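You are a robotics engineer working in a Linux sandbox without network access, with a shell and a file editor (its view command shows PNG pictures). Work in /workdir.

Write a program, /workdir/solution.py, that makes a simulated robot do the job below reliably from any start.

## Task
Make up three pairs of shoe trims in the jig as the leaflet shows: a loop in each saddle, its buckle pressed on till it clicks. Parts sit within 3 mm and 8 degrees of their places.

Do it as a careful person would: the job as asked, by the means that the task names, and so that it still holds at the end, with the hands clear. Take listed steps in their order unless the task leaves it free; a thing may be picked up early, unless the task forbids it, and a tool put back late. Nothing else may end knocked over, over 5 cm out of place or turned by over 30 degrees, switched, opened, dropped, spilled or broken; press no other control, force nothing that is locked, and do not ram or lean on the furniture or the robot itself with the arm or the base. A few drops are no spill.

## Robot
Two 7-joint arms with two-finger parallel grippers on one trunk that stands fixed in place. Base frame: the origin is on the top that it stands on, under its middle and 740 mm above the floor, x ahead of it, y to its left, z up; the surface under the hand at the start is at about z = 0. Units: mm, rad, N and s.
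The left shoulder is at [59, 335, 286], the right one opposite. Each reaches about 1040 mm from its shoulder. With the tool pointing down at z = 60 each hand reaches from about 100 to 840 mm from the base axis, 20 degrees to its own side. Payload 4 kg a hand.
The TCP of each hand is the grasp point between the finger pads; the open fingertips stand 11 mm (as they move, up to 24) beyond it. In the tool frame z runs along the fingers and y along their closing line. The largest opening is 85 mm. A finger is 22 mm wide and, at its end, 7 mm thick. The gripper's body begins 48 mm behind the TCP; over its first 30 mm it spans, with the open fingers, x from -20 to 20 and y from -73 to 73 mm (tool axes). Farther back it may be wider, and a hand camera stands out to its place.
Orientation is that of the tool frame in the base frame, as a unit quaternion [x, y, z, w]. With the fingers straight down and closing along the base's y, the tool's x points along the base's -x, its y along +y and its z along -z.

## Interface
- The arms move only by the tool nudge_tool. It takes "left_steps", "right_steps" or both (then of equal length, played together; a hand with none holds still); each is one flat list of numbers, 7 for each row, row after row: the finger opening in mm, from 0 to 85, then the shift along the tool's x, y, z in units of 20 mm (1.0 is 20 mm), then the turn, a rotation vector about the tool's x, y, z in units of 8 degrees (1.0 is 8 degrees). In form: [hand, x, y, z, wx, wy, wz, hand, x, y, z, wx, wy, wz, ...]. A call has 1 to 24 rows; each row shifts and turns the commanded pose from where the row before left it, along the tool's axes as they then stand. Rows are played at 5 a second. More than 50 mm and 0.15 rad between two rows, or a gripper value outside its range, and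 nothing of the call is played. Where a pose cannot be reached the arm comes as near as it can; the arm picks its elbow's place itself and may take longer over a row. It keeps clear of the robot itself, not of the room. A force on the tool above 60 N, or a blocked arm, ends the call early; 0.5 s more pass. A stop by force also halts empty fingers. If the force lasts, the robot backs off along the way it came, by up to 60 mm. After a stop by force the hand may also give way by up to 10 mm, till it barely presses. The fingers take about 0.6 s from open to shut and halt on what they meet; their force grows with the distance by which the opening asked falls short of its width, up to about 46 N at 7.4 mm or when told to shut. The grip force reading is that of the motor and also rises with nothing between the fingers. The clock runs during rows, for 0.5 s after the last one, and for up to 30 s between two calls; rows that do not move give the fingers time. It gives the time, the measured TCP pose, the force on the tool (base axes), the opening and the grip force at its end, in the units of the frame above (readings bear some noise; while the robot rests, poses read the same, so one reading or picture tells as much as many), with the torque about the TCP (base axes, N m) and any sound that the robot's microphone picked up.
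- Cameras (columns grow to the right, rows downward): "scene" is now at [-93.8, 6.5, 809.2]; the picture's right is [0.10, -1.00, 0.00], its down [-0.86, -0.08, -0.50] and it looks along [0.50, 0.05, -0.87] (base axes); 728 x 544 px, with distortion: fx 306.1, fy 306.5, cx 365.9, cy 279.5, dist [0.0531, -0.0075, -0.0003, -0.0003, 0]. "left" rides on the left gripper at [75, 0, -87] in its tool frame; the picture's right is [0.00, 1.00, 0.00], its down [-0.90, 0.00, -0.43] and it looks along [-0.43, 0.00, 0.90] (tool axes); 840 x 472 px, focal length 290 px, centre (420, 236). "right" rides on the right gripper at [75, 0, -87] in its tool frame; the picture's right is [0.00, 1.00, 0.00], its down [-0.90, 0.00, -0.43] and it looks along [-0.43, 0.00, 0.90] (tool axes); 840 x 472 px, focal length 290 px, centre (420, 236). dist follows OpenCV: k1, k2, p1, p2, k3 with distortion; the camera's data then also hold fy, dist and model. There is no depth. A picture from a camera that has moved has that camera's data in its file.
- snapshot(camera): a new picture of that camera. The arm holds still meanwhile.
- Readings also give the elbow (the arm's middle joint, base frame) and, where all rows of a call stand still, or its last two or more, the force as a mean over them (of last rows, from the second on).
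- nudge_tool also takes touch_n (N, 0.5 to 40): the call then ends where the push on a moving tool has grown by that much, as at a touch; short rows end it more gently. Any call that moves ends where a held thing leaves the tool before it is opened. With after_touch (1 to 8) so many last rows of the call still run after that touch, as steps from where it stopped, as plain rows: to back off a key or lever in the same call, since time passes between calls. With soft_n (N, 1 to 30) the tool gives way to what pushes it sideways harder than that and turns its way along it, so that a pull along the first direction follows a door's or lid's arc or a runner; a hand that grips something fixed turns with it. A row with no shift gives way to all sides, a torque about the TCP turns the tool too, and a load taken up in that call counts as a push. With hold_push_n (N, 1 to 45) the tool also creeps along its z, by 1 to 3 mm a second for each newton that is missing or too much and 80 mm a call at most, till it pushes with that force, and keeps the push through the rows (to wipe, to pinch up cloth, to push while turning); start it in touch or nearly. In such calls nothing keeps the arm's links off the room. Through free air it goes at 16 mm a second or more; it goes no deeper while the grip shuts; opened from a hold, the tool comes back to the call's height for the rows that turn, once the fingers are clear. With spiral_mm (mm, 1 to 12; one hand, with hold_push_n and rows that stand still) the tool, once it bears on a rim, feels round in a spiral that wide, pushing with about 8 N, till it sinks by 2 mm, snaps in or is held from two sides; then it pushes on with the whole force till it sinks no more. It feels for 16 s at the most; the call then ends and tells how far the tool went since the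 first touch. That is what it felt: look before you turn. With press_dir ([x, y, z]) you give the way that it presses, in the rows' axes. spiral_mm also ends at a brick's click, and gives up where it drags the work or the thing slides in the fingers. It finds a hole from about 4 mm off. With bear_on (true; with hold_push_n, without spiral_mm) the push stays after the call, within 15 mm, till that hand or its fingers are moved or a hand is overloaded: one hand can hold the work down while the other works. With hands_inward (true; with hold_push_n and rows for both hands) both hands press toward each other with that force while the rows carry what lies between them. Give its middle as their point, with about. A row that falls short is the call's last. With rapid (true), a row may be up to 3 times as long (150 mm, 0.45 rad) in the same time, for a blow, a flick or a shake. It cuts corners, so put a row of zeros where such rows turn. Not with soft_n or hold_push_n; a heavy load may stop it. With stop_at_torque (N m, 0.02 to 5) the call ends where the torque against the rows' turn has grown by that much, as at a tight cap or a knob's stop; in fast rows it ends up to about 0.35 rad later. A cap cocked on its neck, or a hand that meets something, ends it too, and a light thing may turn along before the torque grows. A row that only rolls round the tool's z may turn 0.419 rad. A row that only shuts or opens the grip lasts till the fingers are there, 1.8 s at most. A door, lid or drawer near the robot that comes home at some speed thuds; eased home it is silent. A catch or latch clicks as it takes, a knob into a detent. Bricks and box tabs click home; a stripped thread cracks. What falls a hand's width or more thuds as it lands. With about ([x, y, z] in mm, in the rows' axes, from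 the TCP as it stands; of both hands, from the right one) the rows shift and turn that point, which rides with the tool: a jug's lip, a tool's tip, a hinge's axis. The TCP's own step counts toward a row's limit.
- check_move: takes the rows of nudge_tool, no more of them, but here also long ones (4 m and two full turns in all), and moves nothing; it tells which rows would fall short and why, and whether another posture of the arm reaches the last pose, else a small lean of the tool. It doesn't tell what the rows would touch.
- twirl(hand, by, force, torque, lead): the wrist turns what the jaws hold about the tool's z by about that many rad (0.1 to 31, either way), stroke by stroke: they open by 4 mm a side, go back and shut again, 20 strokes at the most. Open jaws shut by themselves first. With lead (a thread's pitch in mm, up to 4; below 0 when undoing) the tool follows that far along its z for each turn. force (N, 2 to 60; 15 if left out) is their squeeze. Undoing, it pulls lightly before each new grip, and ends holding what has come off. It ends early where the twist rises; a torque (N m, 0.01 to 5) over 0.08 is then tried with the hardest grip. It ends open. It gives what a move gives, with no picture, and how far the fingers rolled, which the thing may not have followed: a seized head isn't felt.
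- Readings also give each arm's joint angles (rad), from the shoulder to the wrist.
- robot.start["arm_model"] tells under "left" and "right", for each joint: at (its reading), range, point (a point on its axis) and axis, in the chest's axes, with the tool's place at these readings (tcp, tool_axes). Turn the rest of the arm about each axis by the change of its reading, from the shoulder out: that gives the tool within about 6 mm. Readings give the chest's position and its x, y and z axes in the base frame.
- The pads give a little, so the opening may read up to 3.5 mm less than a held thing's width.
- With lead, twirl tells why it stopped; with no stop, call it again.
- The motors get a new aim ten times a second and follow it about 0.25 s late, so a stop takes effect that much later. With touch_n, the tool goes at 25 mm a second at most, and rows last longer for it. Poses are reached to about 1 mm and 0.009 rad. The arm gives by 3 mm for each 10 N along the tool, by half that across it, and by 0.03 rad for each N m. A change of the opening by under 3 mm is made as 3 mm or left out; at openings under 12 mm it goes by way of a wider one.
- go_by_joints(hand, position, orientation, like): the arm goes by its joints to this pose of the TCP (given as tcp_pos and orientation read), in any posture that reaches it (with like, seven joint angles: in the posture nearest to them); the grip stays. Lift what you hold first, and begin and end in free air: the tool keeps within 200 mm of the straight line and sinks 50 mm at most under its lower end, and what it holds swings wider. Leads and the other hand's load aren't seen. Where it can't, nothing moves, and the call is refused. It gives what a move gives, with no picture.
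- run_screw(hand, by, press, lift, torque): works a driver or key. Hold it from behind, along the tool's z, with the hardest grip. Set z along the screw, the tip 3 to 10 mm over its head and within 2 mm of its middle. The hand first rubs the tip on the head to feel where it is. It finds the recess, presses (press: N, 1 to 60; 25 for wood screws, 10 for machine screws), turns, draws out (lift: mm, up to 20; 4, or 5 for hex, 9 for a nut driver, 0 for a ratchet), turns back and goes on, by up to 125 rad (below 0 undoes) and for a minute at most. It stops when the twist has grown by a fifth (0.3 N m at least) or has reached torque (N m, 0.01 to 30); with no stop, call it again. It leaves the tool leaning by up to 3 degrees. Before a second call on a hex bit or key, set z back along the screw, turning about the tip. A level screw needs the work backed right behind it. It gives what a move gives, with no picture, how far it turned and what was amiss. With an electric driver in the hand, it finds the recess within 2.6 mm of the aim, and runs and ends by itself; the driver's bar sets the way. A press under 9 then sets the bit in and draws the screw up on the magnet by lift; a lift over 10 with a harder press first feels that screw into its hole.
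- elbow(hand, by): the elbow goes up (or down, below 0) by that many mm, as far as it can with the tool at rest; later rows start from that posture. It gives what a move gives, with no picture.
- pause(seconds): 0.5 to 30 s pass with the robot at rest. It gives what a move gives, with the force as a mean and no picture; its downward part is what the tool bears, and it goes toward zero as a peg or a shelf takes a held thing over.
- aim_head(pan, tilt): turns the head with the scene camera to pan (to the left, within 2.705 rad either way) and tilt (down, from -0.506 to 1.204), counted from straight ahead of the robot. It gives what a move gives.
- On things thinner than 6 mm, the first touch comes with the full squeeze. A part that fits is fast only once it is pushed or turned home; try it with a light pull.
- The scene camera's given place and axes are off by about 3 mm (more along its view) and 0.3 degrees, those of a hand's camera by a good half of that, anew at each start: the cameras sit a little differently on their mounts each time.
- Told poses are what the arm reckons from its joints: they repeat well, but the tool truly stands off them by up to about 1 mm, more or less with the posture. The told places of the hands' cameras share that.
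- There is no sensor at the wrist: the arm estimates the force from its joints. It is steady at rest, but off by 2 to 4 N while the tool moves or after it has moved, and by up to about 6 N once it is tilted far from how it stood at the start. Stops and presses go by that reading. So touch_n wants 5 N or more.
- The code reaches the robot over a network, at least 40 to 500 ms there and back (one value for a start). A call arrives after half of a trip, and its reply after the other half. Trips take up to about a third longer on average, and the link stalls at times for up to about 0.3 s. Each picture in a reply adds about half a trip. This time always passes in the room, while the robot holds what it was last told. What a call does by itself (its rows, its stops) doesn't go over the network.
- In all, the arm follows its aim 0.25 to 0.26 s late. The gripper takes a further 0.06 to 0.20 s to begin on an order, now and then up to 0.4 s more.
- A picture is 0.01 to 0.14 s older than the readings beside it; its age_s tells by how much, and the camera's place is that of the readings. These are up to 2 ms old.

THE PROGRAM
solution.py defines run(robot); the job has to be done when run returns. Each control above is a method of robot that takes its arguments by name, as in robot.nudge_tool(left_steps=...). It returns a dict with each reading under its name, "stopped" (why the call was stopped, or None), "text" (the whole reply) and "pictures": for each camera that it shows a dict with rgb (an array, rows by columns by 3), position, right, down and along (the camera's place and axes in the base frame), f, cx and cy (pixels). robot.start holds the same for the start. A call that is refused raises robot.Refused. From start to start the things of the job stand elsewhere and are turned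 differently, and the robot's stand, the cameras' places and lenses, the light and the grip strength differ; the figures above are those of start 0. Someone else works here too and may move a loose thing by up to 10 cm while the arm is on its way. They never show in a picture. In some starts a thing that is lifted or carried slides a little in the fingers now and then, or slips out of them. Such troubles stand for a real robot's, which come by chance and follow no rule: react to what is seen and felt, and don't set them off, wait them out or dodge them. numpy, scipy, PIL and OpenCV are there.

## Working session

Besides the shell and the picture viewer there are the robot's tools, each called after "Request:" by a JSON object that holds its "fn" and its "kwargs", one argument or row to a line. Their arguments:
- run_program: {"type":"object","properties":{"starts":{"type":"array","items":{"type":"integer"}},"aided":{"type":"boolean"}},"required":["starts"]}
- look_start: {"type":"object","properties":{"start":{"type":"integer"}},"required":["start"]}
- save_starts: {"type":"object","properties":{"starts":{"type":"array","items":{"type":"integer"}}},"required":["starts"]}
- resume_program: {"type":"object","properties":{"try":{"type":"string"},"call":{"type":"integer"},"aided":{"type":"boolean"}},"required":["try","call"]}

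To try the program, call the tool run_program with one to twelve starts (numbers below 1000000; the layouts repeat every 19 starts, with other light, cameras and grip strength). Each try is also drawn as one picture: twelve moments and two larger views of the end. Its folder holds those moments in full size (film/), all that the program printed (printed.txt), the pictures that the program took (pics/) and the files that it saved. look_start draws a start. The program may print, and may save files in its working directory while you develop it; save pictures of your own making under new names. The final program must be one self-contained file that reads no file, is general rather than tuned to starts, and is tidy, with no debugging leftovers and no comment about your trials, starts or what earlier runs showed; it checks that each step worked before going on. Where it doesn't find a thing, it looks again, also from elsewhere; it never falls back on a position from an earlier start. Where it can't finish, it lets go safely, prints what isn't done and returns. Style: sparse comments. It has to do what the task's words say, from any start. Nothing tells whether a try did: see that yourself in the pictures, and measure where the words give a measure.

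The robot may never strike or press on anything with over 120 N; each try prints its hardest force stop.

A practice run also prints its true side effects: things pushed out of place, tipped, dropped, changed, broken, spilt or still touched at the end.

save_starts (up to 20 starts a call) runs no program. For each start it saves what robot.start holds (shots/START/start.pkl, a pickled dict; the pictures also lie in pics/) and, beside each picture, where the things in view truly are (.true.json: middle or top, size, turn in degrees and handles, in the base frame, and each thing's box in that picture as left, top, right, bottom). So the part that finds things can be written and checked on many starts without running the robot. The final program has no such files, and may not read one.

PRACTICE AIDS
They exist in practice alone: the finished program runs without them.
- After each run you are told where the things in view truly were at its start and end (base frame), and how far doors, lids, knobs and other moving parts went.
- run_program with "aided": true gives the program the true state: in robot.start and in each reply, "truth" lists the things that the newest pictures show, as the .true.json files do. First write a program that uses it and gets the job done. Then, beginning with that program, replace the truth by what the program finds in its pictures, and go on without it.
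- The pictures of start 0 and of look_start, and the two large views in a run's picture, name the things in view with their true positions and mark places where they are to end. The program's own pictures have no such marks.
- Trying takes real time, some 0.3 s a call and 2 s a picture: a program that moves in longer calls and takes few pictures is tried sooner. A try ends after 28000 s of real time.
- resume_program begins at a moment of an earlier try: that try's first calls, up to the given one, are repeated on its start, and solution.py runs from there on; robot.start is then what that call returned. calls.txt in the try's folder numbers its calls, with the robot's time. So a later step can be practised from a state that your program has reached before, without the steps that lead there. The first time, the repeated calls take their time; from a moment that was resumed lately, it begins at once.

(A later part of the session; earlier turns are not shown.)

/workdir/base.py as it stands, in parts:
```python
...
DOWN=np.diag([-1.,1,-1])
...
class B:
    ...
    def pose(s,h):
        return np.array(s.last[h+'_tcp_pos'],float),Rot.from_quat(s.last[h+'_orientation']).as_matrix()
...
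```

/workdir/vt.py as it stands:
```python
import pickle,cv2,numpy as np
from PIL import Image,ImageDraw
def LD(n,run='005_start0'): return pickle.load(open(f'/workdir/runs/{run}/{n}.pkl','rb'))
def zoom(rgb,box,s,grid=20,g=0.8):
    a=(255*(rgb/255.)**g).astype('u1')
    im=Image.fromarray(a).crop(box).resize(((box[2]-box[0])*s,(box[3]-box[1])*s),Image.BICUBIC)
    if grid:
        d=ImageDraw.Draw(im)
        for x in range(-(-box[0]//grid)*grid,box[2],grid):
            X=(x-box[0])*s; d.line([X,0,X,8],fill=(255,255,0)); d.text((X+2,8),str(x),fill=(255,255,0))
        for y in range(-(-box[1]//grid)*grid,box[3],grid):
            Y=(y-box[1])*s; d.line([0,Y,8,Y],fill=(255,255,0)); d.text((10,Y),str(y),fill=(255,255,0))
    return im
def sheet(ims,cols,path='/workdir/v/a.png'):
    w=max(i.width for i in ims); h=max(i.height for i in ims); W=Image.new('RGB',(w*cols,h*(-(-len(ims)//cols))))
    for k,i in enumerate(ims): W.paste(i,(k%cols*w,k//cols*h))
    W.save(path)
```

Request:
{"fn": "run_program", "kwargs": {
  "starts": [0],
  "aided": true
}}

```text
start 0: the program ran to its end; ended at 85 s after 98 calls; force stops 1, the hardest at 60 N; side effects: none; picture: runs/006_start0/film.png
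truly, at the start (base frame, mm): slotted loop middle [364.0, 112.0, 21.0], turned -100.0 degrees; slotted loop middle [374.0, 234.0, 15.0], turned -141.0 degrees; slotted loop middle [222.0, -106.0, 12.0], turned 19.0 degrees; slotted loop middle [368.0, 330.0, 6.0], turned 0.0 degrees; slotted loop middle [274.0, 214.0, 24.0], turned 145.0 degrees; slotted loop middle [265.0, 328.0, 6.0], turned -172.0 degrees; pronged buckle middle [203.0, -307.0, 23.0], turned -12.0 degrees; pronged buckle middle [313.0, -204.0, 23.0], turned -11.0 degrees; pronged buckle middle [224.0, -189.0, 23.0], turned -10.0 degrees; pronged buckle middle [302.0, -263.0, 23.0], turned -9.0 degrees; pronged buckle middle [214.0, -248.0, 23.0], turned -8.0 degrees; pronged buckle middle [292.0, -322.0, 23.0], turned -7.0 degrees; leaflet middle [562.0, -81.0, 133.0], turned -100.0 degrees; buckle rest middle [258.0, -255.0, 9.0], turned -100.0 degrees; loop rest middle [285.0, 194.0, 9.0], turned -81.0 degrees; gauge peg middle [355.0, 416.0, 45.0], turned -90.0 degrees
truly, at the end (base frame, mm): slotted loop middle [364.0, 112.0, 21.0], turned -100.0 degrees; slotted loop middle [374.0, 234.0, 15.0], turned -141.0 degrees; slotted loop middle [222.0, -106.0, 12.0], turned 19.0 degrees; slotted loop middle [355.0, 0.0, 32.0], turned 0.0 degrees; slotted loop middle [274.0, 214.0, 24.0], turned 145.0 degrees; slotted loop middle [265.0, 328.0, 6.0], turned -172.0 degrees; pronged buckle middle [203.0, -307.0, 23.0], turned -12.0 degrees; pronged buckle middle [355.0, 0.0, 38.0], turned 1.0 degrees; pronged buckle middle [224.0, -189.0, 23.0], turned -10.0 degrees; pronged buckle middle [302.0, -263.0, 23.0], turned -9.0 degrees; pronged buckle middle [214.0, -248.0, 23.0], turned -8.0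 degrees; pronged buckle middle [292.0, -322.0, 23.0], turned -7.0 degrees; leaflet middle [562.0, -81.0, 133.0], turned -100.0 degrees; loop rest middle [285.0, 194.0, 9.0], turned -81.0 degrees; buckle rest middle [258.0, -255.0, 9.0], turned -100.0 degrees; leather swatch middle [357.0, -650.0, 19.0], turned -90.0 degrees
0.707, -1.904, 1.859, 0.658, 1.557, 2.489]
right_elbow: [102.8, -596.1, 609.9]
left joints allow a turn about the tool's z of: [1.745, -6.283]
chest position: [-0.1, 0.2, 285.9]
chest axes: [[1.0, 0.0, 0.0002], [0.0, 1.0, 0.0], [-0.0002, 0.0, 1.0]]
head pan, tilt: [0.098, 1.049]
left to [356.1  -0.8  60.8] err [-0.2  0.3  0.4] [0. 0. 0.] F [1.5, -1.2, -1.2] w 39.5 None t 65.5 []
left to [3.554e+02 2.000e-01 8.500e+01] err [-0.4 -0.2 -7.3] [ 0.23 -0.34 -0.34] F [1.2, -1.3, -3.5] w 39.5 None t 66.3 []
left to [3.554e+02 2.000e-01 7.200e+01] err [-0.3  0.2 -0.9] [0.23 0.23 0.23] F [0.5, -2.4, -0.9] w 0.0 None t 67.2 []
press [355.2   0.5  70.1] [0.23 0.23 0.23] F [0.3, -2.6, -1.5] w 0.0 37.0 68.0 None {}
press [355.    0.8  69.1] [0.23 0.23 0.23] F [-0.2, -2.6, -1.6] w 0.0 36.6 68.8 None {}
press [355.2   0.7  67.9] [0.23 0.23 0.23] F [-0.1, -2.0, -1.9] w 0.0 36.8 69.6 None {}
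press [3.553e+02 3.000e-01 6.720e+01] [0.23 0.23 0.23] F [-0.4, -2.4, -0.6] w 0.0 36.1 70.4 None {}
press [355.7   0.   67.1] [0.11 0.11 0.23] F [-0.5, -2.1, 0.7] w 0.0 36.8 71.2 None {}
press [355.7   1.3  66. ] [0.23 0.11 0.34] F [0.2, 1.1, 0.9] w 0.0 35.8 72.8 None {'heard': 'snap'}
press [356.2   1.6  66.1] [0.23 0.11 0.34] F [0.1, 1.1, 2.2] w 0.0 36.6 73.5 None {}
press [356.5   0.6  65.8] [0.23 0.11 0.23] F [1.0, 1.3, 4.1] w 0.0 37.1 74.3 None {}
press [356.8   1.1  65.9] [0.23 0.11 0.23] F [0.0, 1.1, 0.9] w 0.0 36.5 75.7 None {}
press [3.571e+02 2.000e-01 6.590e+01] [0.11 0.11 0.23] F [1.0, 0.8, 5.3] w 0.0 36.4 76.4 None {}
press [356.8   2.3  67.1] [0.46 0.23 0.11] F [-0.9, -0.9, -1.1] w 0.0 36.9 78.5 None {}
press [357.1   2.2  66.3] [0.46 0.23 0.11] F [-1.4, -0.5, 0.0] w 0.0 37.2 79.3 None {}
press [357.4   2.3  66.2] [0.46 0.11 0.23] F [-1.3, 0.3, 1.0] w 0.0 37.1 80.1 None {}
press [357.8   2.   66.1] [0.46 0.11 0.11] F [-1.3, 0.8, 2.7] w 0.0 36.4 80.9 None {}
press [357.9   2.1  66.1] [0.46 0.11 0.23] F [-0.6, 0.3, 2.1] w 0.0 37.1 81.8 None {}
press [358.3   1.7  66.1] [0.34 0.   0.23] F [-1.2, 2.5, 7.8] w 0.0 37.6 82.6 None {}
press [358.1   1.9  66.1] [0.34 0.11 0.11] F [-1.7, 4.2, 13.1] w 0.0 37.3 83.4 None {}
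press [358.    1.7  66.1] [0.34 0.   0.23] F [-1.9, 1.4, 10.1] w 0.0 36.8 84.2 None {}
left to [3.554e+02 2.000e-01 8.500e+01] err [  3.2  -0.6 -19.2] [-0.11  0.11  0.  ] F [-1.4, -0.6, 0.6] w 13.5 stopped in row 1 (left hand): the force on the tool passed its limit at 60 N (the readings are from after the stop); the commanded pose is now the measured one t 85.0 []
```

```bash
cd /workdir; d=$(ls -d runs/* | tail -1); echo $d; grep -vE '^(left_|right_|chest|head|time)' $d/printed.txt | cut -c1-190 | sed 's/ None t / /; s/None {}//' | head -90
```

```text
runs/006_start0
right to [ 350. -400.  300.] err [-0.3 -0.5  0. ] [ 0.34 -0.11 -0.23] F [0.7, -1.2, 0.1] w 85.3 1.5 []
J left [380 280 200] err [-0.3  0.1  0.3] [-0.05  0.19 -0.24  2.04  0.06  0.92  3.02] 0.4266 [-0.775, 0.424, -1.222, 2.021, 0.469, 1.019, 2.993] [173.0, 454.0, 672.0] 3.9 None
left to [368.6 330.1  60. ] err [-1.   0.2  0.3] [0.   0.23 0.34] F [-0.9, 0.7, 1.9] w 45.2 5.6 []
a [367.6 330.3  60.3] [0.   0.23 0.34] F [-0.9, 0.7, 1.9] w 45.2 0.1 5.6 
zero [367.8 330.3  60.4] [0.   0.23 0.34] F [-1.1, 0.3, 1.8] w 45.2 0.1 6.4 
zero [367.9 330.3  60.4] [0.   0.23 0.34] F [-1.1, 0.4, 1.9] w 45.2 0.0 7.2 
zero [367.8 330.3  60.4] [0.   0.23 0.34] F [-1.0, 0.4, 1.7] w 45.2 0.1 7.9 
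+.2 [367.9 330.3  60.4] [0.   0.23 0.34] F [-1.1, 0.3, 1.7] w 45.2 0.1 8.7 
+.2 [367.8 330.3  60.4] [0.   0.23 0.34] F [-1.1, 0.2, 1.8] w 45.2 0.1 9.5 
+.2 [367.9 330.3  60.4] [0.   0.23 0.34] F [-1.0, 0.2, 1.8] w 45.2 0.1 10.3 
+.2 [367.9 330.3  60.4] [0.   0.23 0.34] F [-1.0, 0.2, 1.7] w 45.2 0.1 11.1 
+.2 [367.9 330.3  60.4] [0.   0.23 0.34] F [-1.0, 0.3, 1.7] w 45.2 0.0 11.9 
-.2 [367.9 330.3  60.4] [0.   0.23 0.34] F [-1.1, 0.3, 1.8] w 45.2 0.2 12.7 
-.2 [367.9 330.3  60.4] [0.   0.23 0.34] F [-1.0, 0.2, 1.7] w 45.2 0.0 13.5 
-.2 [367.9 330.3  60.4] [0.   0.23 0.34] F [-1.0, 0.3, 1.7] w 45.2 0.0 14.4 
-.2 [367.9 330.3  60.4] [0.   0.23 0.34] F [-1.0, 0.3, 1.6] w 45.2 0.0 15.2 
-.2 [368.7 330.4  60.2] [0.   0.23 0.34] F [-1.1, 0.6, 1.3] w 45.2 0.1 16.0 
+1y [368.6 331.5  60.2] [0.   0.23 0.34] F [-1.1, 0.4, 1.0] w 45.2 0.0 16.8 
-1y [368.7 330.4  60. ] [0.   0.23 0.34] F [-0.4, 0.6, 0.9] w 45.2 0.1 17.6 
+1y [368.5 331.6  60.2] [0.   0.23 0.34] F [-0.6, 0.7, 1.1] w 45.2 0.1 18.4 
-1y [368.7 330.4  59.9] [0.   0.23 0.34] F [-0.5, 0.3, 0.9] w 45.2 0.1 19.2 
pause [368.7 330.5  59.9] [0.   0.23 0.34] F [-0.5, 0.3, 0.9] w 45.2 0.1 20.8 
down [367.7 329.3  49.7] [0.   0.23 0.34] F [-0.8, 1.1, 1.1] w 45.2 0.1 21.6 
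up [367.9 330.2  60. ] [0.   0.11 0.46] F [0.3, 0.8, 1.5] w 45.2 0.1 22.4 
down [368.3 330.3  49.9] [0.   0.34 0.34] F [-0.2, -0.1, 2.2] w 45.2 0.1 23.2 
up [367.7 330.1  60.4] [0.   0.23 0.46] F [-0.5, 1.0, -0.3] w 45.2 0.0 24.0 
left to [368.6 330.1  60. ] err [ 1.3  0.5 -1. ] [ 0.11 -0.34 -0.23] F [-1.3, 0.6, -0.4] w 45.2 24.8 []
left to [368.6 330.1  60. ] err [-0.7  0.1  0.8] [ 0.    0.23 -0.23] F [-0.3, 0.5, -1.2] w 45.2 25.6 []
left to [368.6 330.1  60. ] err [-0.1 -0.3 -0.7] [0.11 0.23 0.34] F [-0.8, -0.6, -0.7] w 45.2 26.4 []
left to [368.6 330.1  26. ] err [0.1 0.4 0.6] [ 0.   -0.23 -0.11] F [-0.2, -2.0, 1.6] w 45.2 27.2 []
left to [368.6 330.1  26. ] err [ 0.6 -0.8 -0.5] [ 0.11 -0.34 -0.23] F [0.7, -2.0, 0.4] w 45.2 28.0 []
left to [368.6 330.1  26. ] err [-0.1  0.2  0.7] [-0.23  0.34  0.11] F [-0.3, -2.3, -0.4] w 26.0 29.4 []
grip [368.5 330.3  26.7] [-0.23  0.34  0.11] F [-0.3, -2.3, -0.4] w 26.0 45.7 29.4 
left to [368.6 330.1 100. ] err [-0.7  0.2 -0.7] [-0.11  0.    0.23] F [2.0, 0.0, -2.1] w 26.0 30.6 []
lift [367.9 330.3  99.3] [-0.11  0.    0.23] F [2.0, 0.0, -2.1] w 26.0 46.0 30.6 
left to [3.554e+02 2.000e-01 1.000e+02] err [-1.1 -0.3 -0.9] [ 0.34  0.   -0.23] F [0.4, -0.6, -2.8] w 25.5 33.2 []
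left to [3.554e+02 2.000e-01 6.400e+01] err [ 0.2  0.  -0.1] [-0.34  0.   -0.34] F [0.4, -0.6, -2.5] w 25.5 34.0 []
left to [3.554e+02 2.000e-01 6.400e+01] err [0.1 0.  0.7] [0.11 0.   0.23] F [0.5, -0.9, -2.5] w 25.5 34.8 []
left to [3.554e+02 2.000e-01 4.800e+01] err [-1.  -0.6  4.9] [0.11 0.   0.23] F [-0.8, -0.9, -1.0] w 25.5 stopped in row 9 (left hand): the force on the tool changed by as much as was asked;
placed [354.4  -0.4  52.9] [0.11 0.   0.23] F [-0.8, -0.9, -1.0] w 25.5 45.5 37.3 stopped in row 9 (left hand): the force on the tool changed by as much as was asked; the commanded pose now 
left to [354.4  -0.4  52.9] err [ 1.2  0.3 -0.3] [0. 0. 0.] F [-0.8, -1.1, -1.3] w 39.5 38.6 []
left to [3.554e+02 2.000e-01 7.500e+01] err [0.1 0.7 0.5] [-0.34  0.   -0.34] F [0.6, -1.0, -1.4] w 39.5 39.4 []
left to [ 330. -100.  100.] err [-0.1 -0.3 -1.1] [0.34 0.11 0.23] F [2.0, 0.4, 0.6] w 39.5 40.8 []
J left [ 313 -204   90] err [ 0.4 -0.6  0.3] [ 1.13  0.86  0.    1.24 -0.    1.04  2.21] 0.0 [1.138, 0.864, 0.023, 1.236, -0.017, 1.04, 2.218] [198.8, 41.9, 559.1] 43.7 None
left to [ 313.  -203.7   45. ] err [0.1 0.7 0.4] [-0.01 -0.11 -0.11] F [-0.6, 0.4, 0.7] w 40.0 44.7 []
left to [ 313.  -203.7   45. ] err [-0.3 -0.4 -1. ] [ 0.1  -0.12 -0.11] F [-0.8, 0.6, 0.6] w 39.5 45.5 []
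left to [ 313.  -203.7   45. ] err [-0.3  0.   0.1] [0.04 0.46 0.36] F [-0.8, -0.1, 0.3] w 28.9 46.9 []
grip [ 312.7 -203.7   45.1] [  0.     0.46 -10.44] F [-0.8, -0.1, 0.3] w 28.9 45.8 46.9 
left to [ 313.  -203.7   90. ] err [-0.3  0.8  0. ] [0. 0. 0.] F [-0.4, -0.4, -2.4] w 28.9 48.1 []
left to [3.554e+02 2.000e-01 9.000e+01] err [0.7 0.4 0.3] [-0.11 -0.34 -0.34] F [-0.3, -2.7, -0.2] w 28.9 50.0 []
left to [3.554e+02 2.000e-01 6.700e+01] err [-0.2 -0.2 -0.6] [0.   0.23 0.23] F [1.7, -1.4, 0.0] w 28.9 50.9 []
left to [3.554e+02 2.000e-01 6.700e+01] err [-0.1 -0.4 -0.1] [0.   0.23 0.23] F [1.9, -1.5, 0.0] w 28.9 51.6 []
push [ 3.555e+02 -3.000e-01  6.590e+01] [0.   0.23 0.23] F [1.7, -1.9, -0.2] w 28.9 46.4 52.6 
push [355.6  -0.4  65.5] [0.   0.23 0.23] F [1.0, -1.9, -0.5] w 28.9 46.5 53.4 
push [355.7   0.   64.3] [0.   0.23 0.23] F [1.5, -1.8, -0.7] w 28.9 45.9 54.2 
push [ 3.554e+02 -1.000e-01  6.310e+01] [0.   0.23 0.23] F [1.4, -1.8, -0.8] w 28.9 45.8 55.0 
push [ 3.553e+02 -1.000e-01  6.210e+01] [0.   0.23 0.23] F [1.4, -1.6, -1.0] w 28.9 45.6 55.8 
push [ 3.554e+02 -3.000e-01  6.170e+01] [-0.11  0.23  0.23] F [1.5, -1.1, 0.5] w 28.9 45.8 56.6 
push [ 3.554e+02 -3.000e-01  6.160e+01] [-0.11  0.23  0.23] F [1.3, -0.9, 1.4] w 28.9 46.0 57.6 
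push [355.5  -0.4  61.6] [-0.11  0.23  0.23] F [1.1, -0.4, 3.4] w 28.9 45.4 58.4 
push [355.6  -0.4  61.3] [-0.11  0.23  0.23] F [0.6, 0.1, 5.7] w 28.9 46.1 59.3 
push [355.7  -0.5  61.3] [-0.11  0.23  0.23] F [0.4, 0.7, 7.7] w 28.9 46.3 60.1 
push [355.8  -0.5  61.3] [-0.23  0.34  0.23] F [-0.1, 1.3, 9.9] w 28.9 46.2 61.0 
push [355.9  -0.6  61.2] [-0.23  0.34  0.23] F [-0.6, 1.8, 11.8] w 28.9 45.3 61.8 
push [355.9  -0.7  61.1] [-0.23  0.34  0.23] F [-1.0, 2.3, 13.9] w 28.9 45.3 62.6 
push [356.1  -0.8  60.8] [-0.23  0.23  0.23] F [-0.7, 1.9, 15.4] w 28.9 46.0 63.4 
left joints allow a turn about the tool's z of: [1.745, -6.283]
left to [356.1  -0.8  60.8] err [-0.2  0.3  0.4] [0. 0. 0.] F [1.5, -1.2, -1.2] w 39.5 65.5 []
left to [3.554e+02 2.000e-01 8.500e+01] err [-0.4 -0.2 -7.3] [ 0.23 -0.34 -0.34] F [1.2, -1.3, -3.5] w 39.5 66.3 []
left to [3.554e+02 2.000e-01 7.200e+01] err [-0.3  0.2 -0.9] [0.23 0.23 0.23] F [0.5, -2.4, -0.9] w 0.0 67.2 []
press [355.2   0.5  70.1] [0.23 0.23 0.23] F [0.3, -2.6, -1.5] w 0.0 37.0 68.0 
press [355.    0.8  69.1] [0.23 0.23 0.23] F [-0.2, -2.6, -1.6] w 0.0 36.6 68.8 
press [355.2   0.7  67.9] [0.23 0.23 0.23] F [-0.1, -2.0, -1.9] w 0.0 36.8 69.6 
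press [3.553e+02 3.000e-01 6.720e+01] [0.23 0.23 0.23] F [-0.4, -2.4, -0.6] w 0.0 36.1 70.4 
press [355.7   0.   67.1] [0.11 0.11 0.23] F [-0.5, -2.1, 0.7] w 0.0 36.8 71.2 
press [355.7   1.3  66. ] [0.23 0.11 0.34] F [0.2, 1.1, 0.9] w 0.0 35.8 72.8 None {'heard': 'snap'}
press [356.2   1.6  66.1] [0.23 0.11 0.34] F [0.1, 1.1, 2.2] w 0.0 36.6 73.5 
press [356.5   0.6  65.8] [0.23 0.11 0.23] F [1.0, 1.3, 4.1] w 0.0 37.1 74.3 
press [356.8   1.1  65.9] [0.23 0.11 0.23] F [0.0, 1.1, 0.9] w 0.0 36.5 75.7 
press [3.571e+02 2.000e-01 6.590e+01] [0.11 0.11 0.23] F [1.0, 0.8, 5.3] w 0.0 36.4 76.4 
press [356.8   2.3  67.1] [0.46 0.23 0.11] F [-0.9, -0.9, -1.1] w 0.0 36.9 78.5 
press [357.1   2.2  66.3] [0.46 0.23 0.11] F [-1.4, -0.5, 0.0] w 0.0 37.2 79.3 
press [357.4   2.3  66.2] [0.46 0.11 0.23] F [-1.3, 0.3, 1.0] w 0.0 37.1 80.1 
press [357.8   2.   66.1] [0.46 0.11 0.11] F [-1.3, 0.8, 2.7] w 0.0 36.4 80.9 
press [357.9   2.1  66.1] [0.46 0.11 0.23] F [-0.6, 0.3, 2.1] w 0.0 37.1 81.8 
press [358.3   1.7  66.1] [0.34 0.   0.23] F [-1.2, 2.5, 7.8] w 0.0 37.6 82.6 
press [358.1   1.9  66.1] [0.34 0.11 0.11] F [-1.7, 4.2, 13.1] w 0.0 37.3 83.4 
press [358.    1.7  66.1] [0.34 0.   0.23] F [-1.9, 1.4, 10.1] w 0.0 36.8 84.2 
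left to [3.554e+02 2.000e-01 8.500e+01] err [  3.2  -0.6 -19.2] [-0.11  0.11  0.  ] F [-1.4, -0.6, 0.6] w 13.5 stopped in row 1 (left hand): the force on the tool passed its limit at 60 N (t
```

```bash
cd /workdir; sed -n '74,98p' runs/006_start0/calls.txt | cut -c1-200 | tr '\n' ';'; python3 - <<'E'
from vt import *
sheet([zoom(LD(n,'006_start0')['rgb'],(350,170,490,350),3,grid=0,g=0.65) for n in ['g2','g3','g4','g5','g8','g9','p13','g10']],4)
E
```

```text
74 63.5 s snapshot;75 65.5 s nudge_tool;76 66.3 s nudge_tool;77 66.3 s snapshot;78 67.2 s nudge_tool;79 68.0 s nudge_tool;80 68.8 s nudge_tool;81 69.6 s nudge_tool;82 70.4 s nudge_tool;83 71.2 s nudge_tool;84 72.8 s nudge_tool;85 73.5 s nudge_tool;86 74.3 s nudge_tool;87 75.7 s nudge_tool;88 76.4 s nudge_tool;89 78.5 s nudge_tool;90 79.3 s nudge_tool;91 80.1 s nudge_tool;92 80.9 s nudge_tool;93 81.8 s nudge_tool;94 82.6 s nudge_tool;95 83.4 s nudge_tool;96 84.2 s nudge_tool;97 85.0 s nudge_tool;98 85.1 s snapshot;
```

View /workdir/v/a.png

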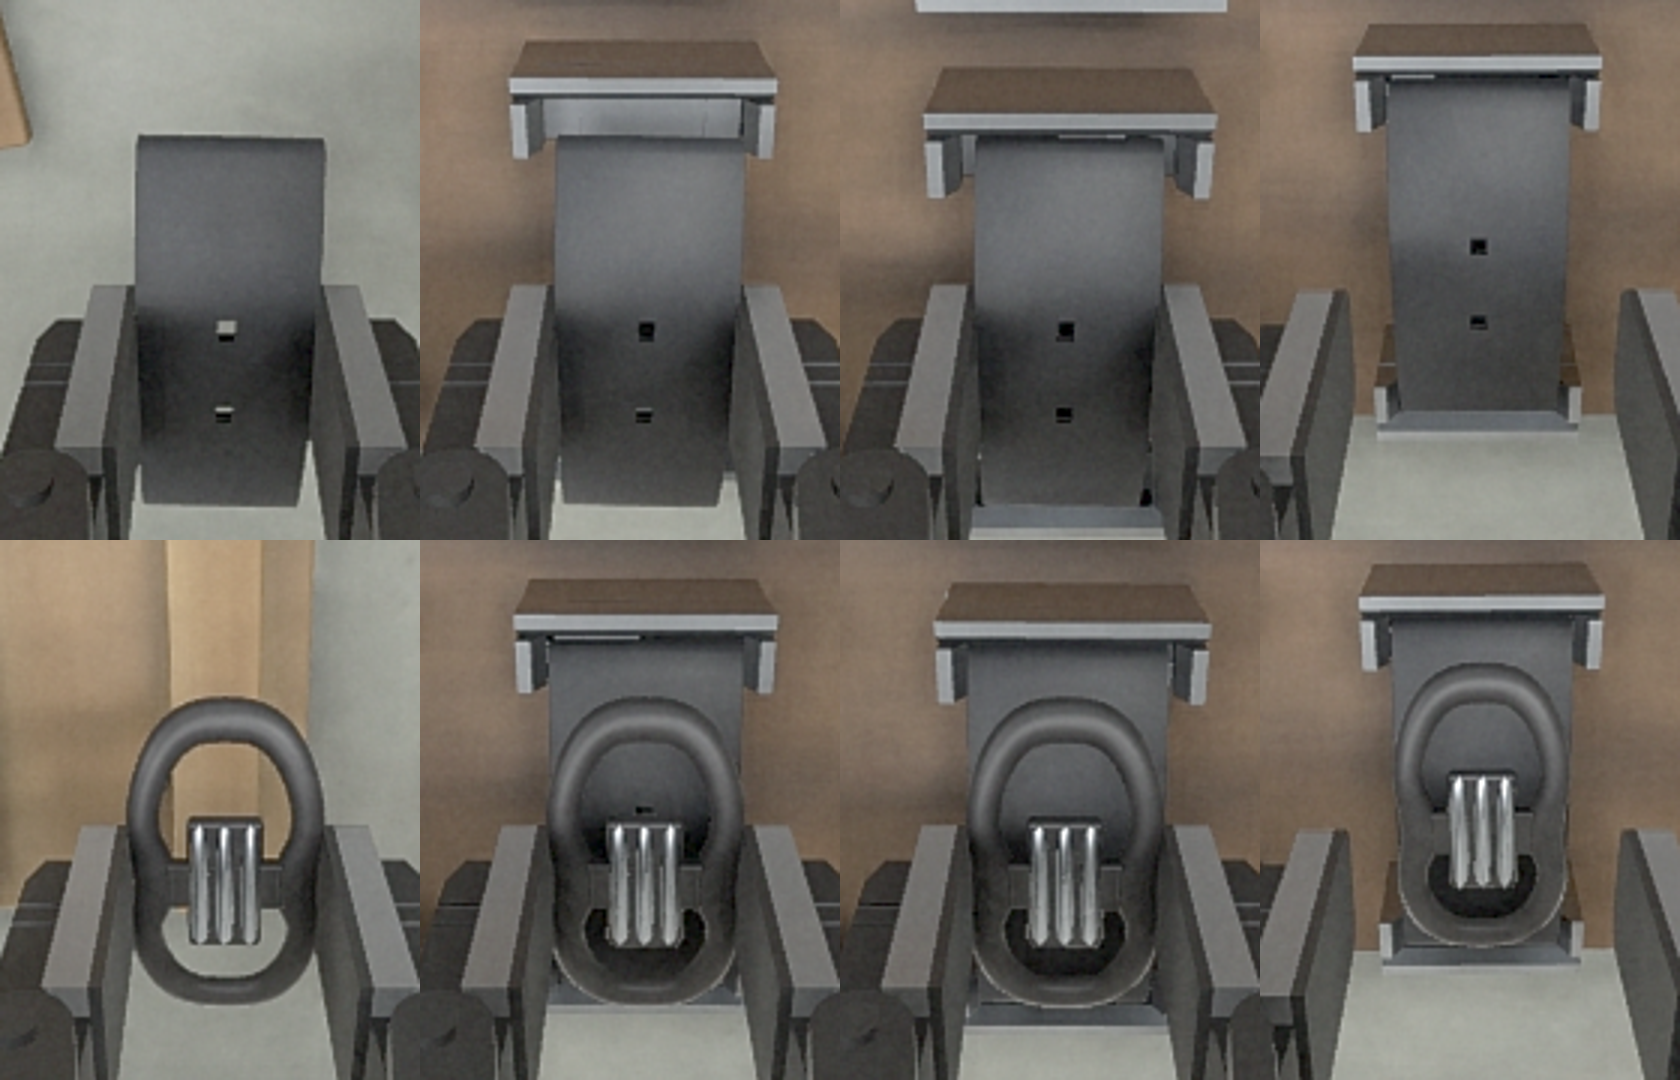

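```bash
cd /workdir; cat > ex5.py <<'E'
def run(robot):
    b=B(robot); print(list(robot.start))
    def st(tag,h='left'):
        p,R=b.pose(h); print(tag,p,'F',b.last[h+'_ft_force'],'w',b.last[h+'_grip_width'],b.last['time'],[l for l in b.last['text'].split('\n') if not l.startswith(('left_','right_','chest','head pan','time','left joints'))])
    def raw(tag,rows,**kw):
        b.last=robot.nudge_tool(left_steps=[float(x) for r in rows for x in r],**kw); st(tag)
    g=0
    st('s')
    for f in (8,15,22,30,38,45):
        raw(f'hold{f}',[[g,0,0,0,0,0,0]]*8,hold_push_n=f)
    raw('up',[[g,0,0,-.5,0,0,0]]*2)
    raw('down',[[g,0,0,.1,0,0,0]]*15,touch_n=30)
    raw('up',[[g,0,0,-.5,0,0,0]]*2)
E
cat base.py ex5.py > solution.py
```

```text
(no output)
```

Request:
{"fn": "resume_program", "kwargs": {
  "try": "006_start0",
  "call": 80
}}

```text
start 0: the program ran to its end; ended at 83 s after 9 calls; force stops 7, the hardest at 60 N; side effects: none; picture: runs/007_start0/film.png
truly, at the start (base frame, mm): slotted loop middle [364.0, 112.0, 21.0], turned -100.0 degrees; slotted loop middle [374.0, 234.0, 15.0], turned -141.0 degrees; slotted loop middle [222.0, -106.0, 12.0], turned 19.0 degrees; slotted loop middle [368.0, 330.0, 6.0], turned 0.0 degrees; slotted loop middle [274.0, 214.0, 24.0], turned 145.0 degrees; slotted loop middle [265.0, 328.0, 6.0], turned -172.0 degrees; pronged buckle middle [203.0, -307.0, 23.0], turned -12.0 degrees; pronged buckle middle [313.0, -204.0, 23.0], turned -11.0 degrees; pronged buckle middle [224.0, -189.0, 23.0], turned -10.0 degrees; pronged buckle middle [302.0, -263.0, 23.0], turned -9.0 degrees; pronged buckle middle [214.0, -248.0, 23.0], turned -8.0 degrees; pronged buckle middle [292.0,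 -322.0, 23.0], turned -7.0 degrees; leaflet middle [562.0, -81.0, 133.0], turned -100.0 degrees; buckle rest middle [258.0, -255.0, 9.0], turned -100.0 degrees; loop rest middle [285.0, 194.0, 9.0], turned -81.0 degrees; gauge peg middle [355.0, 416.0, 45.0], turned -90.0 degrees
truly, at the end (base frame, mm): slotted loop middle [364.0, 112.0, 21.0], turned -100.0 degrees; slotted loop middle [374.0, 234.0, 15.0], turned -141.0 degrees; slotted loop middle [222.0, -106.0, 12.0], turned 19.0 degrees; slotted loop middle [355.0, 0.0, 32.0], turned 0.0 degrees; slotted loop middle [274.0, 214.0, 24.0], turned 145.0 degrees; slotted loop middle [265.0, 328.0, 6.0], turned -172.0 degrees; pronged buckle middle [203.0, -307.0, 23.0], turned -12.0 degrees; pronged buckle middle [355.0, 0.0, 38.0], turned 0.0 degrees; pronged buckle middle [224.0, -189.0, 23.0], turned -10.0 degrees; pronged buckle middle [302.0, -263.0, 23.0], turned -9.0 degrees; pronged buckle middle [214.0, -248.0, 23.0], turned -8.0 degrees; pronged buckle middle [292.0, -322.0, 23.0], turned -7.0 degrees; leaflet middle [562.0, -81.0, 133.0], turned -100.0 degrees; loop rest middle [285.0, 194.0, 9.0], turned -81.0 degrees; buckle rest middle [258.0, -255.0, 9.0], turned -100.0 degrees; leather swatch middle [357.0, -650.0, 19.0], turned -90.0 degrees
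tcp_pos', 'left_orientation', 'left_ft_force', 'left_torque', 'left_grip_width', 'left_grasp_force', 'left_joint angles', 'left_elbow', 'right_tcp_pos', 'right_orientation', 'right_ft_force', 'right_torque', 'right_grip_width', 'right_grasp_force', 'right_joint angles', 'right_elbow', "left joints allow a turn about the tool's z of", 'chest position', 'chest axes', 'head pan, tilt', 'pictures', 'arm_model']
s [355.1   0.8  69. ] F [-0.2, -2.6, -1.6] w 0.0 68.8 []
hold8 [356.8  -1.7  66.1] F [-0.5, 0.4, 0.8] w 0.0 70.9 ['heard: snap', 'stops so far: 1, the hardest at 60 N', 'stopped in row 8 (left hand): the force on the tool passed its limit at 60 N (the readings are from after the stop); the commanded pose is now the measured one']
hold15 [358.7  -4.2  66.2] F [1.2, 1.3, -1.2] w 0.0 72.8 ['stops so far: 2, the hardest at 60 N', 'stopped in row 7 (left hand): the force on the tool passed its limit at 60 N (the readings are from after the stop); the commanded pose is now the measured one']
hold22 [359.5  -4.7  66.1] F [1.2, -0.5, -1.3] w 0.0 74.0 ['stops so far: 3, the hardest at 60 N', 'stopped in row 3 (left hand): the force on the tool passed its limit at 60 N (the readings are from after the stop); the commanded pose is now the measured one']
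hold30 [361.1  -5.2  66.2] F [-0.5, 0.2, -1.5] w 0.0 75.0 ['stops so far: 4, the hardest at 60 N', 'stopped in row 3 (left hand): the force on the tool passed its limit at 60 N (the readings are from after the stop); the commanded pose is now the measured one']
hold38 [363.3  -4.9  66.3] F [1.4, 0.1, -1.2] w 0.0 76.3 ['stops so far: 5, the hardest at 60 N', 'stopped in row 4 (left hand): the force on the tool passed its limit at 60 N (the readings are from after the stop); the commanded pose is now the measured one']
hold45 [366.7  -5.3  66.3] F [0.6, -0.2, 1.5] w 0.0 77.5 ['stops so far: 6, the hardest at 60 N', 'stopped in row 4 (left hand): the force on the tool passed its limit at 60 N (the readings are from after the stop); the commanded pose is now the measured one']
up [366.2  -5.1  85.7] F [0.3, -0.7, -0.8] w 0.0 78.5 ['stops so far: 6, the hardest at 60 N']
down [367.6  -5.3  66.5] F [0.9, 0.6, -0.7] w 0.0 82.0 ['stops so far: 7, the hardest at 60 N', 'stopped in row 15 (left hand): the force on the tool passed its limit at 60 N (the readings are from after the stop); the commanded pose is now the measured one']
up [367.3  -4.3  86.3] F [-1.1, 0.7, -1.6] w 0.0 83.0 ['stops so far: 7, the hardest at 60 N']
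```

Request:
{"fn": "resume_program", "kwargs": {
  "try": "006_start0",
  "call": 62
}}

```text
start 0: the program ran to its end; ended at 73 s after 9 calls; force stops 0; side effects: tj buckle black1 is still touched; tj loop black1 is still touched; picture: runs/008_start0/film.png
truly, at the start (base frame, mm): slotted loop middle [364.0, 112.0, 21.0], turned -100.0 degrees; slotted loop middle [374.0, 234.0, 15.0], turned -141.0 degrees; slotted loop middle [222.0, -106.0, 12.0], turned 19.0 degrees; slotted loop middle [368.0, 330.0, 6.0], turned 0.0 degrees; slotted loop middle [274.0, 214.0, 24.0], turned 145.0 degrees; slotted loop middle [265.0, 328.0, 6.0], turned -172.0 degrees; pronged buckle middle [203.0, -307.0, 23.0], turned -12.0 degrees; pronged buckle middle [313.0, -204.0, 23.0], turned -11.0 degrees; pronged buckle middle [224.0, -189.0, 23.0], turned -10.0 degrees; pronged buckle middle [302.0, -263.0, 23.0], turned -9.0 degrees; pronged buckle middle [214.0, -248.0, 23.0], turned -8.0 degrees; pronged buckle middle [292.0, -322.0, 23.0], turned -7.0 degrees; leaflet middle [562.0, -81.0, 133.0], turned -100.0 degrees; buckle rest middle [258.0, -255.0, 9.0], turned -100.0 degrees; loop rest middle [285.0, 194.0, 9.0], turned -81.0 degrees; gauge peg middle [355.0, 416.0, 45.0], turned -90.0 degrees
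truly, at the end (base frame, mm): slotted loop middle [364.0, 112.0, 21.0], turned -100.0 degrees; slotted loop middle [374.0, 234.0, 15.0], turned -141.0 degrees; slotted loop middle [222.0, -106.0, 12.0], turned 19.0 degrees; slotted loop middle [355.0, -1.0, 52.0], turned 0.0 degrees; slotted loop middle [274.0, 214.0, 24.0], turned 145.0 degrees; slotted loop middle [265.0, 328.0, 6.0], turned -172.0 degrees; pronged buckle middle [203.0, -307.0, 23.0], turned -12.0 degrees; pronged buckle middle [355.0, -1.0, 58.0], turned 0.0 degrees; pronged buckle middle [224.0, -189.0, 23.0], turned -10.0 degrees; pronged buckle middle [302.0, -263.0, 23.0], turned -9.0 degrees; pronged buckle middle [214.0, -248.0, 23.0], turned -8.0 degrees; pronged buckle middle [292.0, -322.0, 23.0], turned -7.0 degrees; leaflet middle [562.0, -81.0, 133.0], turned -100.0 degrees; loop rest middle [285.0, 194.0, 9.0], turned -81.0 degrees; buckle rest middle [258.0, -255.0, 9.0], turned -100.0 degrees; leather swatch middle [357.0, -650.0, 19.0], turned -90.0 degrees
['stopped', 'text', 'time', 'left_tcp_pos', 'left_orientation', 'left_ft_force', 'left_torque', 'left_grip_width', 'left_grasp_force', 'left_joint angles', 'left_elbow', 'right_tcp_pos', 'right_orientation', 'right_ft_force', 'right_torque', 'right_grip_width', 'right_grasp_force', 'right_joint angles', 'right_elbow', "left joints allow a turn about the tool's z of", 'chest position', 'chest axes', 'head pan, tilt', 'pictures', 'arm_model']
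s [3.554e+02 1.000e-01 6.200e+01] F [1.4, -1.6, -1.0] w 28.9 55.8 []
hold8 [355.7  -0.5  61.4] F [-0.7, 1.3, 9.8] w 28.9 58.0 []
hold15 [356.   -0.7  61.1] F [-1.7, 2.8, 15.7] w 28.9 60.2 []
hold22 [356.1  -0.9  59.8] F [-3.7, 4.5, 22.6] w 28.9 62.4 ['heard: snap']
hold30 [356.2  -0.7  59.4] F [-4.1, 6.4, 30.7] w 28.9 64.6 []
hold38 [356.1  -0.8  59.1] F [-5.2, 7.6, 36.1] w 28.9 66.8 []
hold45 [356.2  -0.7  59. ] F [-6.6, 9.5, 43.5] w 28.9 69.0 []
up [355.9  -0.6  59.3] F [0.8, 1.6, 3.6] w 28.9 70.0 []
down [355.8  -0.7  59.3] F [-0.7, 0.9, -0.6] w 28.9 72.3 ["stopped in row 8 (left hand): the force on the tool changed by as much as was asked; the commanded pose now lies on the row's line, as far along as the tool got"]
up [356.3  -0.4  79.1] F [0.3, -1.7, -3.2] w 28.9 73.3 []
```

```bash
cd /workdir; sed -n '52,58p' runs/006_start0/calls.txt | tr '\n' ';'; cat > ex6.py <<'E'
def run(robot):
    b=B(robot)
    def st(tag,h='left'):
        p,R=b.pose(h); print(tag,'%.1f %.1f %.1f'%tuple(p),np.degrees(Rot.from_matrix(R@DOWN.T).as_rotvec()).round(2),(np.array(b.last[h+'_joint angles'])*1000-q0).round().astype(int),b.last[h+'_ft_force'][2],b.last.get('heard',''),(b.last['stopped'] or '')[:20])
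    q0=np.array(b.last['left_joint angles'])*1000
    def raw(tag,rows,**kw):
        b.last=robot.nudge_tool(left_steps=[float(x) for r in rows for x in r],**kw); st(tag)
    g=0
    st('s')
    for s in (1,-1):
        for i in range(10): raw('yaw%+d'%s,[[g,0,0,0,0,0,s*0.15/8]])
    for s in (1,-1):
        for i in range(10): raw('x%+d'%s,[[g,-s*0.3/20,0,0,0,0,0]])
    for s in (1,-1):
        for i in range(8): raw('y%+d'%s,[[g,0,s*0.3/20,0,0,0,0]])
E
cat base.py ex6.py > solution.py
```

```text
52 48.1 s nudge_tool;53 48.2 s snapshot;54 50.0 s nudge_tool;55 50.9 s nudge_tool;56 51.6 s nudge_tool;57 51.8 s snapshot;58 52.6 s nudge_tool;
```

Request:
{"fn": "resume_program", "kwargs": {
  "try": "006_start0",
  "call": 56
}}

```text
start 0: the program ran to its end; ended at 97 s after 56 calls; force stops 0; side effects: tj buckle black1 is still touched; picture: runs/009_start0/film.png
truly, at the start (base frame, mm): slotted loop middle [364.0, 112.0, 21.0], turned -100.0 degrees; slotted loop middle [374.0, 234.0, 15.0], turned -141.0 degrees; slotted loop middle [222.0, -106.0, 12.0], turned 19.0 degrees; slotted loop middle [368.0, 330.0, 6.0], turned 0.0 degrees; slotted loop middle [274.0, 214.0, 24.0], turned 145.0 degrees; slotted loop middle [265.0, 328.0, 6.0], turned -172.0 degrees; pronged buckle middle [203.0, -307.0, 23.0], turned -12.0 degrees; pronged buckle middle [313.0, -204.0, 23.0], turned -11.0 degrees; pronged buckle middle [224.0, -189.0, 23.0], turned -10.0 degrees; pronged buckle middle [302.0, -263.0, 23.0], turned -9.0 degrees; pronged buckle middle [214.0, -248.0, 23.0], turned -8.0 degrees; pronged buckle middle [292.0, -322.0, 23.0], turned -7.0 degrees; leaflet middle [562.0, -81.0, 133.0], turned -100.0 degrees; buckle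 rest middle [258.0, -255.0, 9.0], turned -100.0 degrees; loop rest middle [285.0, 194.0, 9.0], turned -81.0 degrees; gauge peg middle [355.0, 416.0, 45.0], turned -90.0 degrees
truly, at the end (base frame, mm): slotted loop middle [364.0, 112.0, 21.0], turned -100.0 degrees; slotted loop middle [374.0, 234.0, 15.0], turned -141.0 degrees; slotted loop middle [222.0, -106.0, 12.0], turned 19.0 degrees; slotted loop middle [355.0, 0.0, 32.0], turned 0.0 degrees; slotted loop middle [274.0, 214.0, 24.0], turned 145.0 degrees; slotted loop middle [265.0, 328.0, 6.0], turned -172.0 degrees; pronged buckle middle [203.0, -307.0, 23.0], turned -12.0 degrees; pronged buckle middle [355.0, 0.0, 45.0], turned 0.0 degrees; pronged buckle middle [224.0, -189.0, 23.0], turned -10.0 degrees; pronged buckle middle [302.0, -263.0, 23.0], turned -9.0 degrees; pronged buckle middle [214.0, -248.0, 23.0], turned -8.0 degrees; pronged buckle middle [292.0, -322.0, 23.0], turned -7.0 degrees; leaflet middle [562.0, -81.0, 133.0], turned -100.0 degrees; loop rest middle [285.0, 194.0, 9.0], turned -81.0 degrees; buckle rest middle [258.0, -255.0, 9.0], turned -100.0 degrees; leather swatch middle [357.0, -650.0, 19.0], turned -90.0 degrees
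] 0.2  
x+1 355.5 -0.2 67.6 [ 0.    0.23 -0.34] [-3 -1 -5  0  4  2  6] 0.2  
x+1 356.6 0.2 67.7 [ 0.    0.23 -0.34] [-5  0 -5 -2  4  3  7] -0.2  
x+1 356.4 0.3 67.6 [ 0.    0.23 -0.34] [-5  0 -5 -2  4  3  7] -0.1  
x+1 356.5 0.3 67.6 [ 0.    0.23 -0.34] [-5  0 -5 -2  4  3  7] -0.1  
x+1 357.8 -0.9 67.7 [ 0.    0.23 -0.34] [-5  2 -5 -7  4  7  7] 0.0  
x+1 357.5 -0.7 67.5 [ 0.    0.23 -0.34] [-5  2 -5 -7  4  5  7] 0.2  
x+1 357.6 -0.7 67.6 [ 0.    0.23 -0.34] [-5  2 -5 -7  4  5  7] 0.1  
x+1 357.6 -0.7 67.6 [ 0.    0.23 -0.34] [-5  2 -5 -7  4  5  7] 0.1  
x+1 358.4 -0.8 67.2 [ 0.    0.23 -0.34] [-7  4 -5 -9  6  7  9] -0.3  
x+1 358.3 -0.7 67.2 [ 0.    0.23 -0.34] [-7  4 -5 -9  6  7  9] -0.1  
x-1 358.3 -0.7 67.2 [ 0.    0.23 -0.34] [-7  4 -5 -9  6  7  9] -0.1  
x-1 358.3 -0.7 67.2 [ 0.    0.23 -0.34] [-7  4 -5 -9  6  7  9] -0.2  
x-1 357.4 -0.8 67.2 [ 0.    0.23 -0.34] [-5  2 -5 -7  6  5  7] 0.2  
x-1 357.5 -0.9 67.4 [ 0.    0.23 -0.34] [-5  2 -5 -7  6  5  7] 0.1  
x-1 357.5 -0.8 67.4 [ 0.    0.23 -0.34] [-5  2 -5 -7  6  5  7] 0.2  
x-1 357.5 -0.9 67.4 [ 0.    0.23 -0.34] [-5  2 -5 -7  6  5  7] 0.1  
x-1 356.3 0.1 67.4 [ 0.    0.23 -0.34] [-5  0 -5 -2  6  3  6] -0.3  
x-1 356.3 0.0 67.4 [ 0.    0.23 -0.34] [-5  0 -5 -2  6  3  6] -0.3  
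x-1 356.3 0.0 67.4 [ 0.    0.23 -0.34] [-5  0 -5 -2  6  3  6] -0.2  
x-1 355.3 0.0 67.1 [ 0.    0.23 -0.34] [-3  0 -5  0  6  2  4] -0.5  
y+1 355.4 -0.1 67.2 [ 0.    0.23 -0.34] [-3  0 -5  0  6  2  4] -0.5  
y+1 355.4 0.0 67.1 [ 0.    0.23 -0.34] [-3  0 -5  0  6  2  4] -0.4  
y+1 355.4 0.0 67.1 [ 0.    0.23 -0.34] [-3  0 -5  0  6  2  4] -0.5  
y+1 355.1 1.0 67.2 [ 0.    0.23 -0.34] [-5 -1 -7  4  6  0  6] -0.9  
y+1 355.1 0.9 67.3 [ 0.    0.23 -0.34] [-5 -1 -7  4  6  0  6] -0.9  
y+1 355.1 0.9 67.3 [ 0.    0.23 -0.34] [-5 -1 -7  4  6  0  6] -0.8  
y+1 355.2 1.8 67.2 [ 0.    0.23 -0.34] [-7 -3 -7  7  6 -4  7] -1.2  
y+1 355.2 1.7 67.4 [ 0.    0.23 -0.34] [-7 -3 -7  5  6 -2  7] -1.1  
y-1 355.2 1.8 67.3 [ 0.    0.23 -0.34] [-7 -3 -7  5  6 -2  7] -1.1  
y-1 355.2 1.8 67.3 [ 0.    0.23 -0.34] [-7 -3 -7  5  6 -2  7] -1.1  
y-1 355.2 0.9 66.7 [ 0.    0.23 -0.34] [-5 -1 -7  4  6  0  6] -0.9  
y-1 355.2 1.0 66.7 [ 0.    0.23 -0.34] [-5 -1 -7  4  6  0  6] -0.9  
y-1 355.2 1.0 66.7 [ 0.    0.23 -0.34] [-5 -1 -7  4  6  0  6] -0.9  
y-1 355.2 -0.3 66.9 [ 0.    0.23 -0.34] [-5  0 -7  0  7  0  4] -0.6  
y-1 355.2 -0.2 66.9 [ 0.    0.23 -0.34] [-5  0 -7  0  7  0  4] -0.6  
y-1 355.2 -0.2 66.9 [ 0.    0.23 -0.34] [-5  0 -7  0  7  0  4] -0.5
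```

```bash
cd /workdir; d=$(ls -d runs/* | tail -1); head -22 $d/printed.txt
```

```text
s 355.4 -0.0 66.9 [0.   0.23 0.23] [0 0 0 0 0 0 0] 0.0  
yaw+1 355.4 -0.0 66.8 [ 0.    0.23 -0.34] [-2  0 -4  0  2  0  7] 0.0  
yaw+1 355.4 -0.0 66.8 [ 0.    0.23 -0.34] [-2  0 -4  0  2  0  7] -0.1  
yaw+1 355.4 -0.0 66.8 [ 0.    0.23 -0.34] [-2  0 -4  0  2  0  7] -0.1  
yaw+1 355.4 -0.0 66.8 [ 0.    0.23 -0.8 ] [-3  0 -5  0  6  0 14] 0.4  
yaw+1 355.4 -0.0 66.7 [ 0.    0.23 -0.8 ] [-3  0 -5  0  6  0 14] 0.4  
yaw+1 355.4 -0.0 66.8 [ 0.    0.23 -0.8 ] [-3  0 -5  0  6  0 14] 0.5  
yaw+1 355.4 -0.0 66.8 [ 0.    0.23 -0.8 ] [-3  0 -5  0  6  0 14] 0.5  
yaw+1 355.4 -0.0 66.7 [ 0.    0.23 -1.26] [-5  0 -9  0  7  0 20] 0.2  
yaw+1 355.4 -0.0 66.7 [ 0.    0.23 -1.26] [-5  0 -9  0  7  0 20] 0.2  
yaw+1 355.4 -0.0 66.7 [ 0.    0.23 -1.26] [-5  0 -9  0  7  0 20] 0.2  
yaw-1 355.4 -0.0 66.7 [ 0.    0.23 -1.26] [-5  0 -9  0  7  0 20] 0.2  
yaw-1 355.4 -0.0 66.7 [ 0.    0.23 -1.26] [-5  0 -9  0  7  0 20] 0.2  
yaw-1 355.4 -0.0 66.7 [ 0.    0.23 -1.26] [-5  0 -9  0  7  0 20] 0.3  
yaw-1 355.4 -0.0 66.6 [ 0.    0.23 -0.8 ] [-3  0 -7  0  6  0 13] 0.7  
yaw-1 355.4 0.1 66.6 [ 0.    0.23 -0.8 ] [-5  0 -7  0  6  0 13] 0.6  
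yaw-1 355.4 -0.0 66.6 [ 0.    0.23 -0.8 ] [-5  0 -7  0  6  0 13] 0.6  
yaw-1 355.4 -0.0 66.6 [ 0.    0.23 -0.8 ] [-5  0 -7  0  6  0 13] 0.5  
yaw-1 355.5 -0.3 67.7 [ 0.    0.23 -0.34] [-3 -1 -4  0  4  2  6] 0.3  
yaw-1 355.5 -0.2 67.6 [ 0.    0.23 -0.34] [-3 -1 -5  0  4  2  6] 0.2  
yaw-1 355.5 -0.2 67.6 [ 0.    0.23 -0.34] [-3 -1 -5  0  4  2  6] 0.2  
x+1 355.5 -0.2 67.6 [ 0.    0.23 -0.34] [-3 -1 -5  0  4  2  6] 0.2  
```

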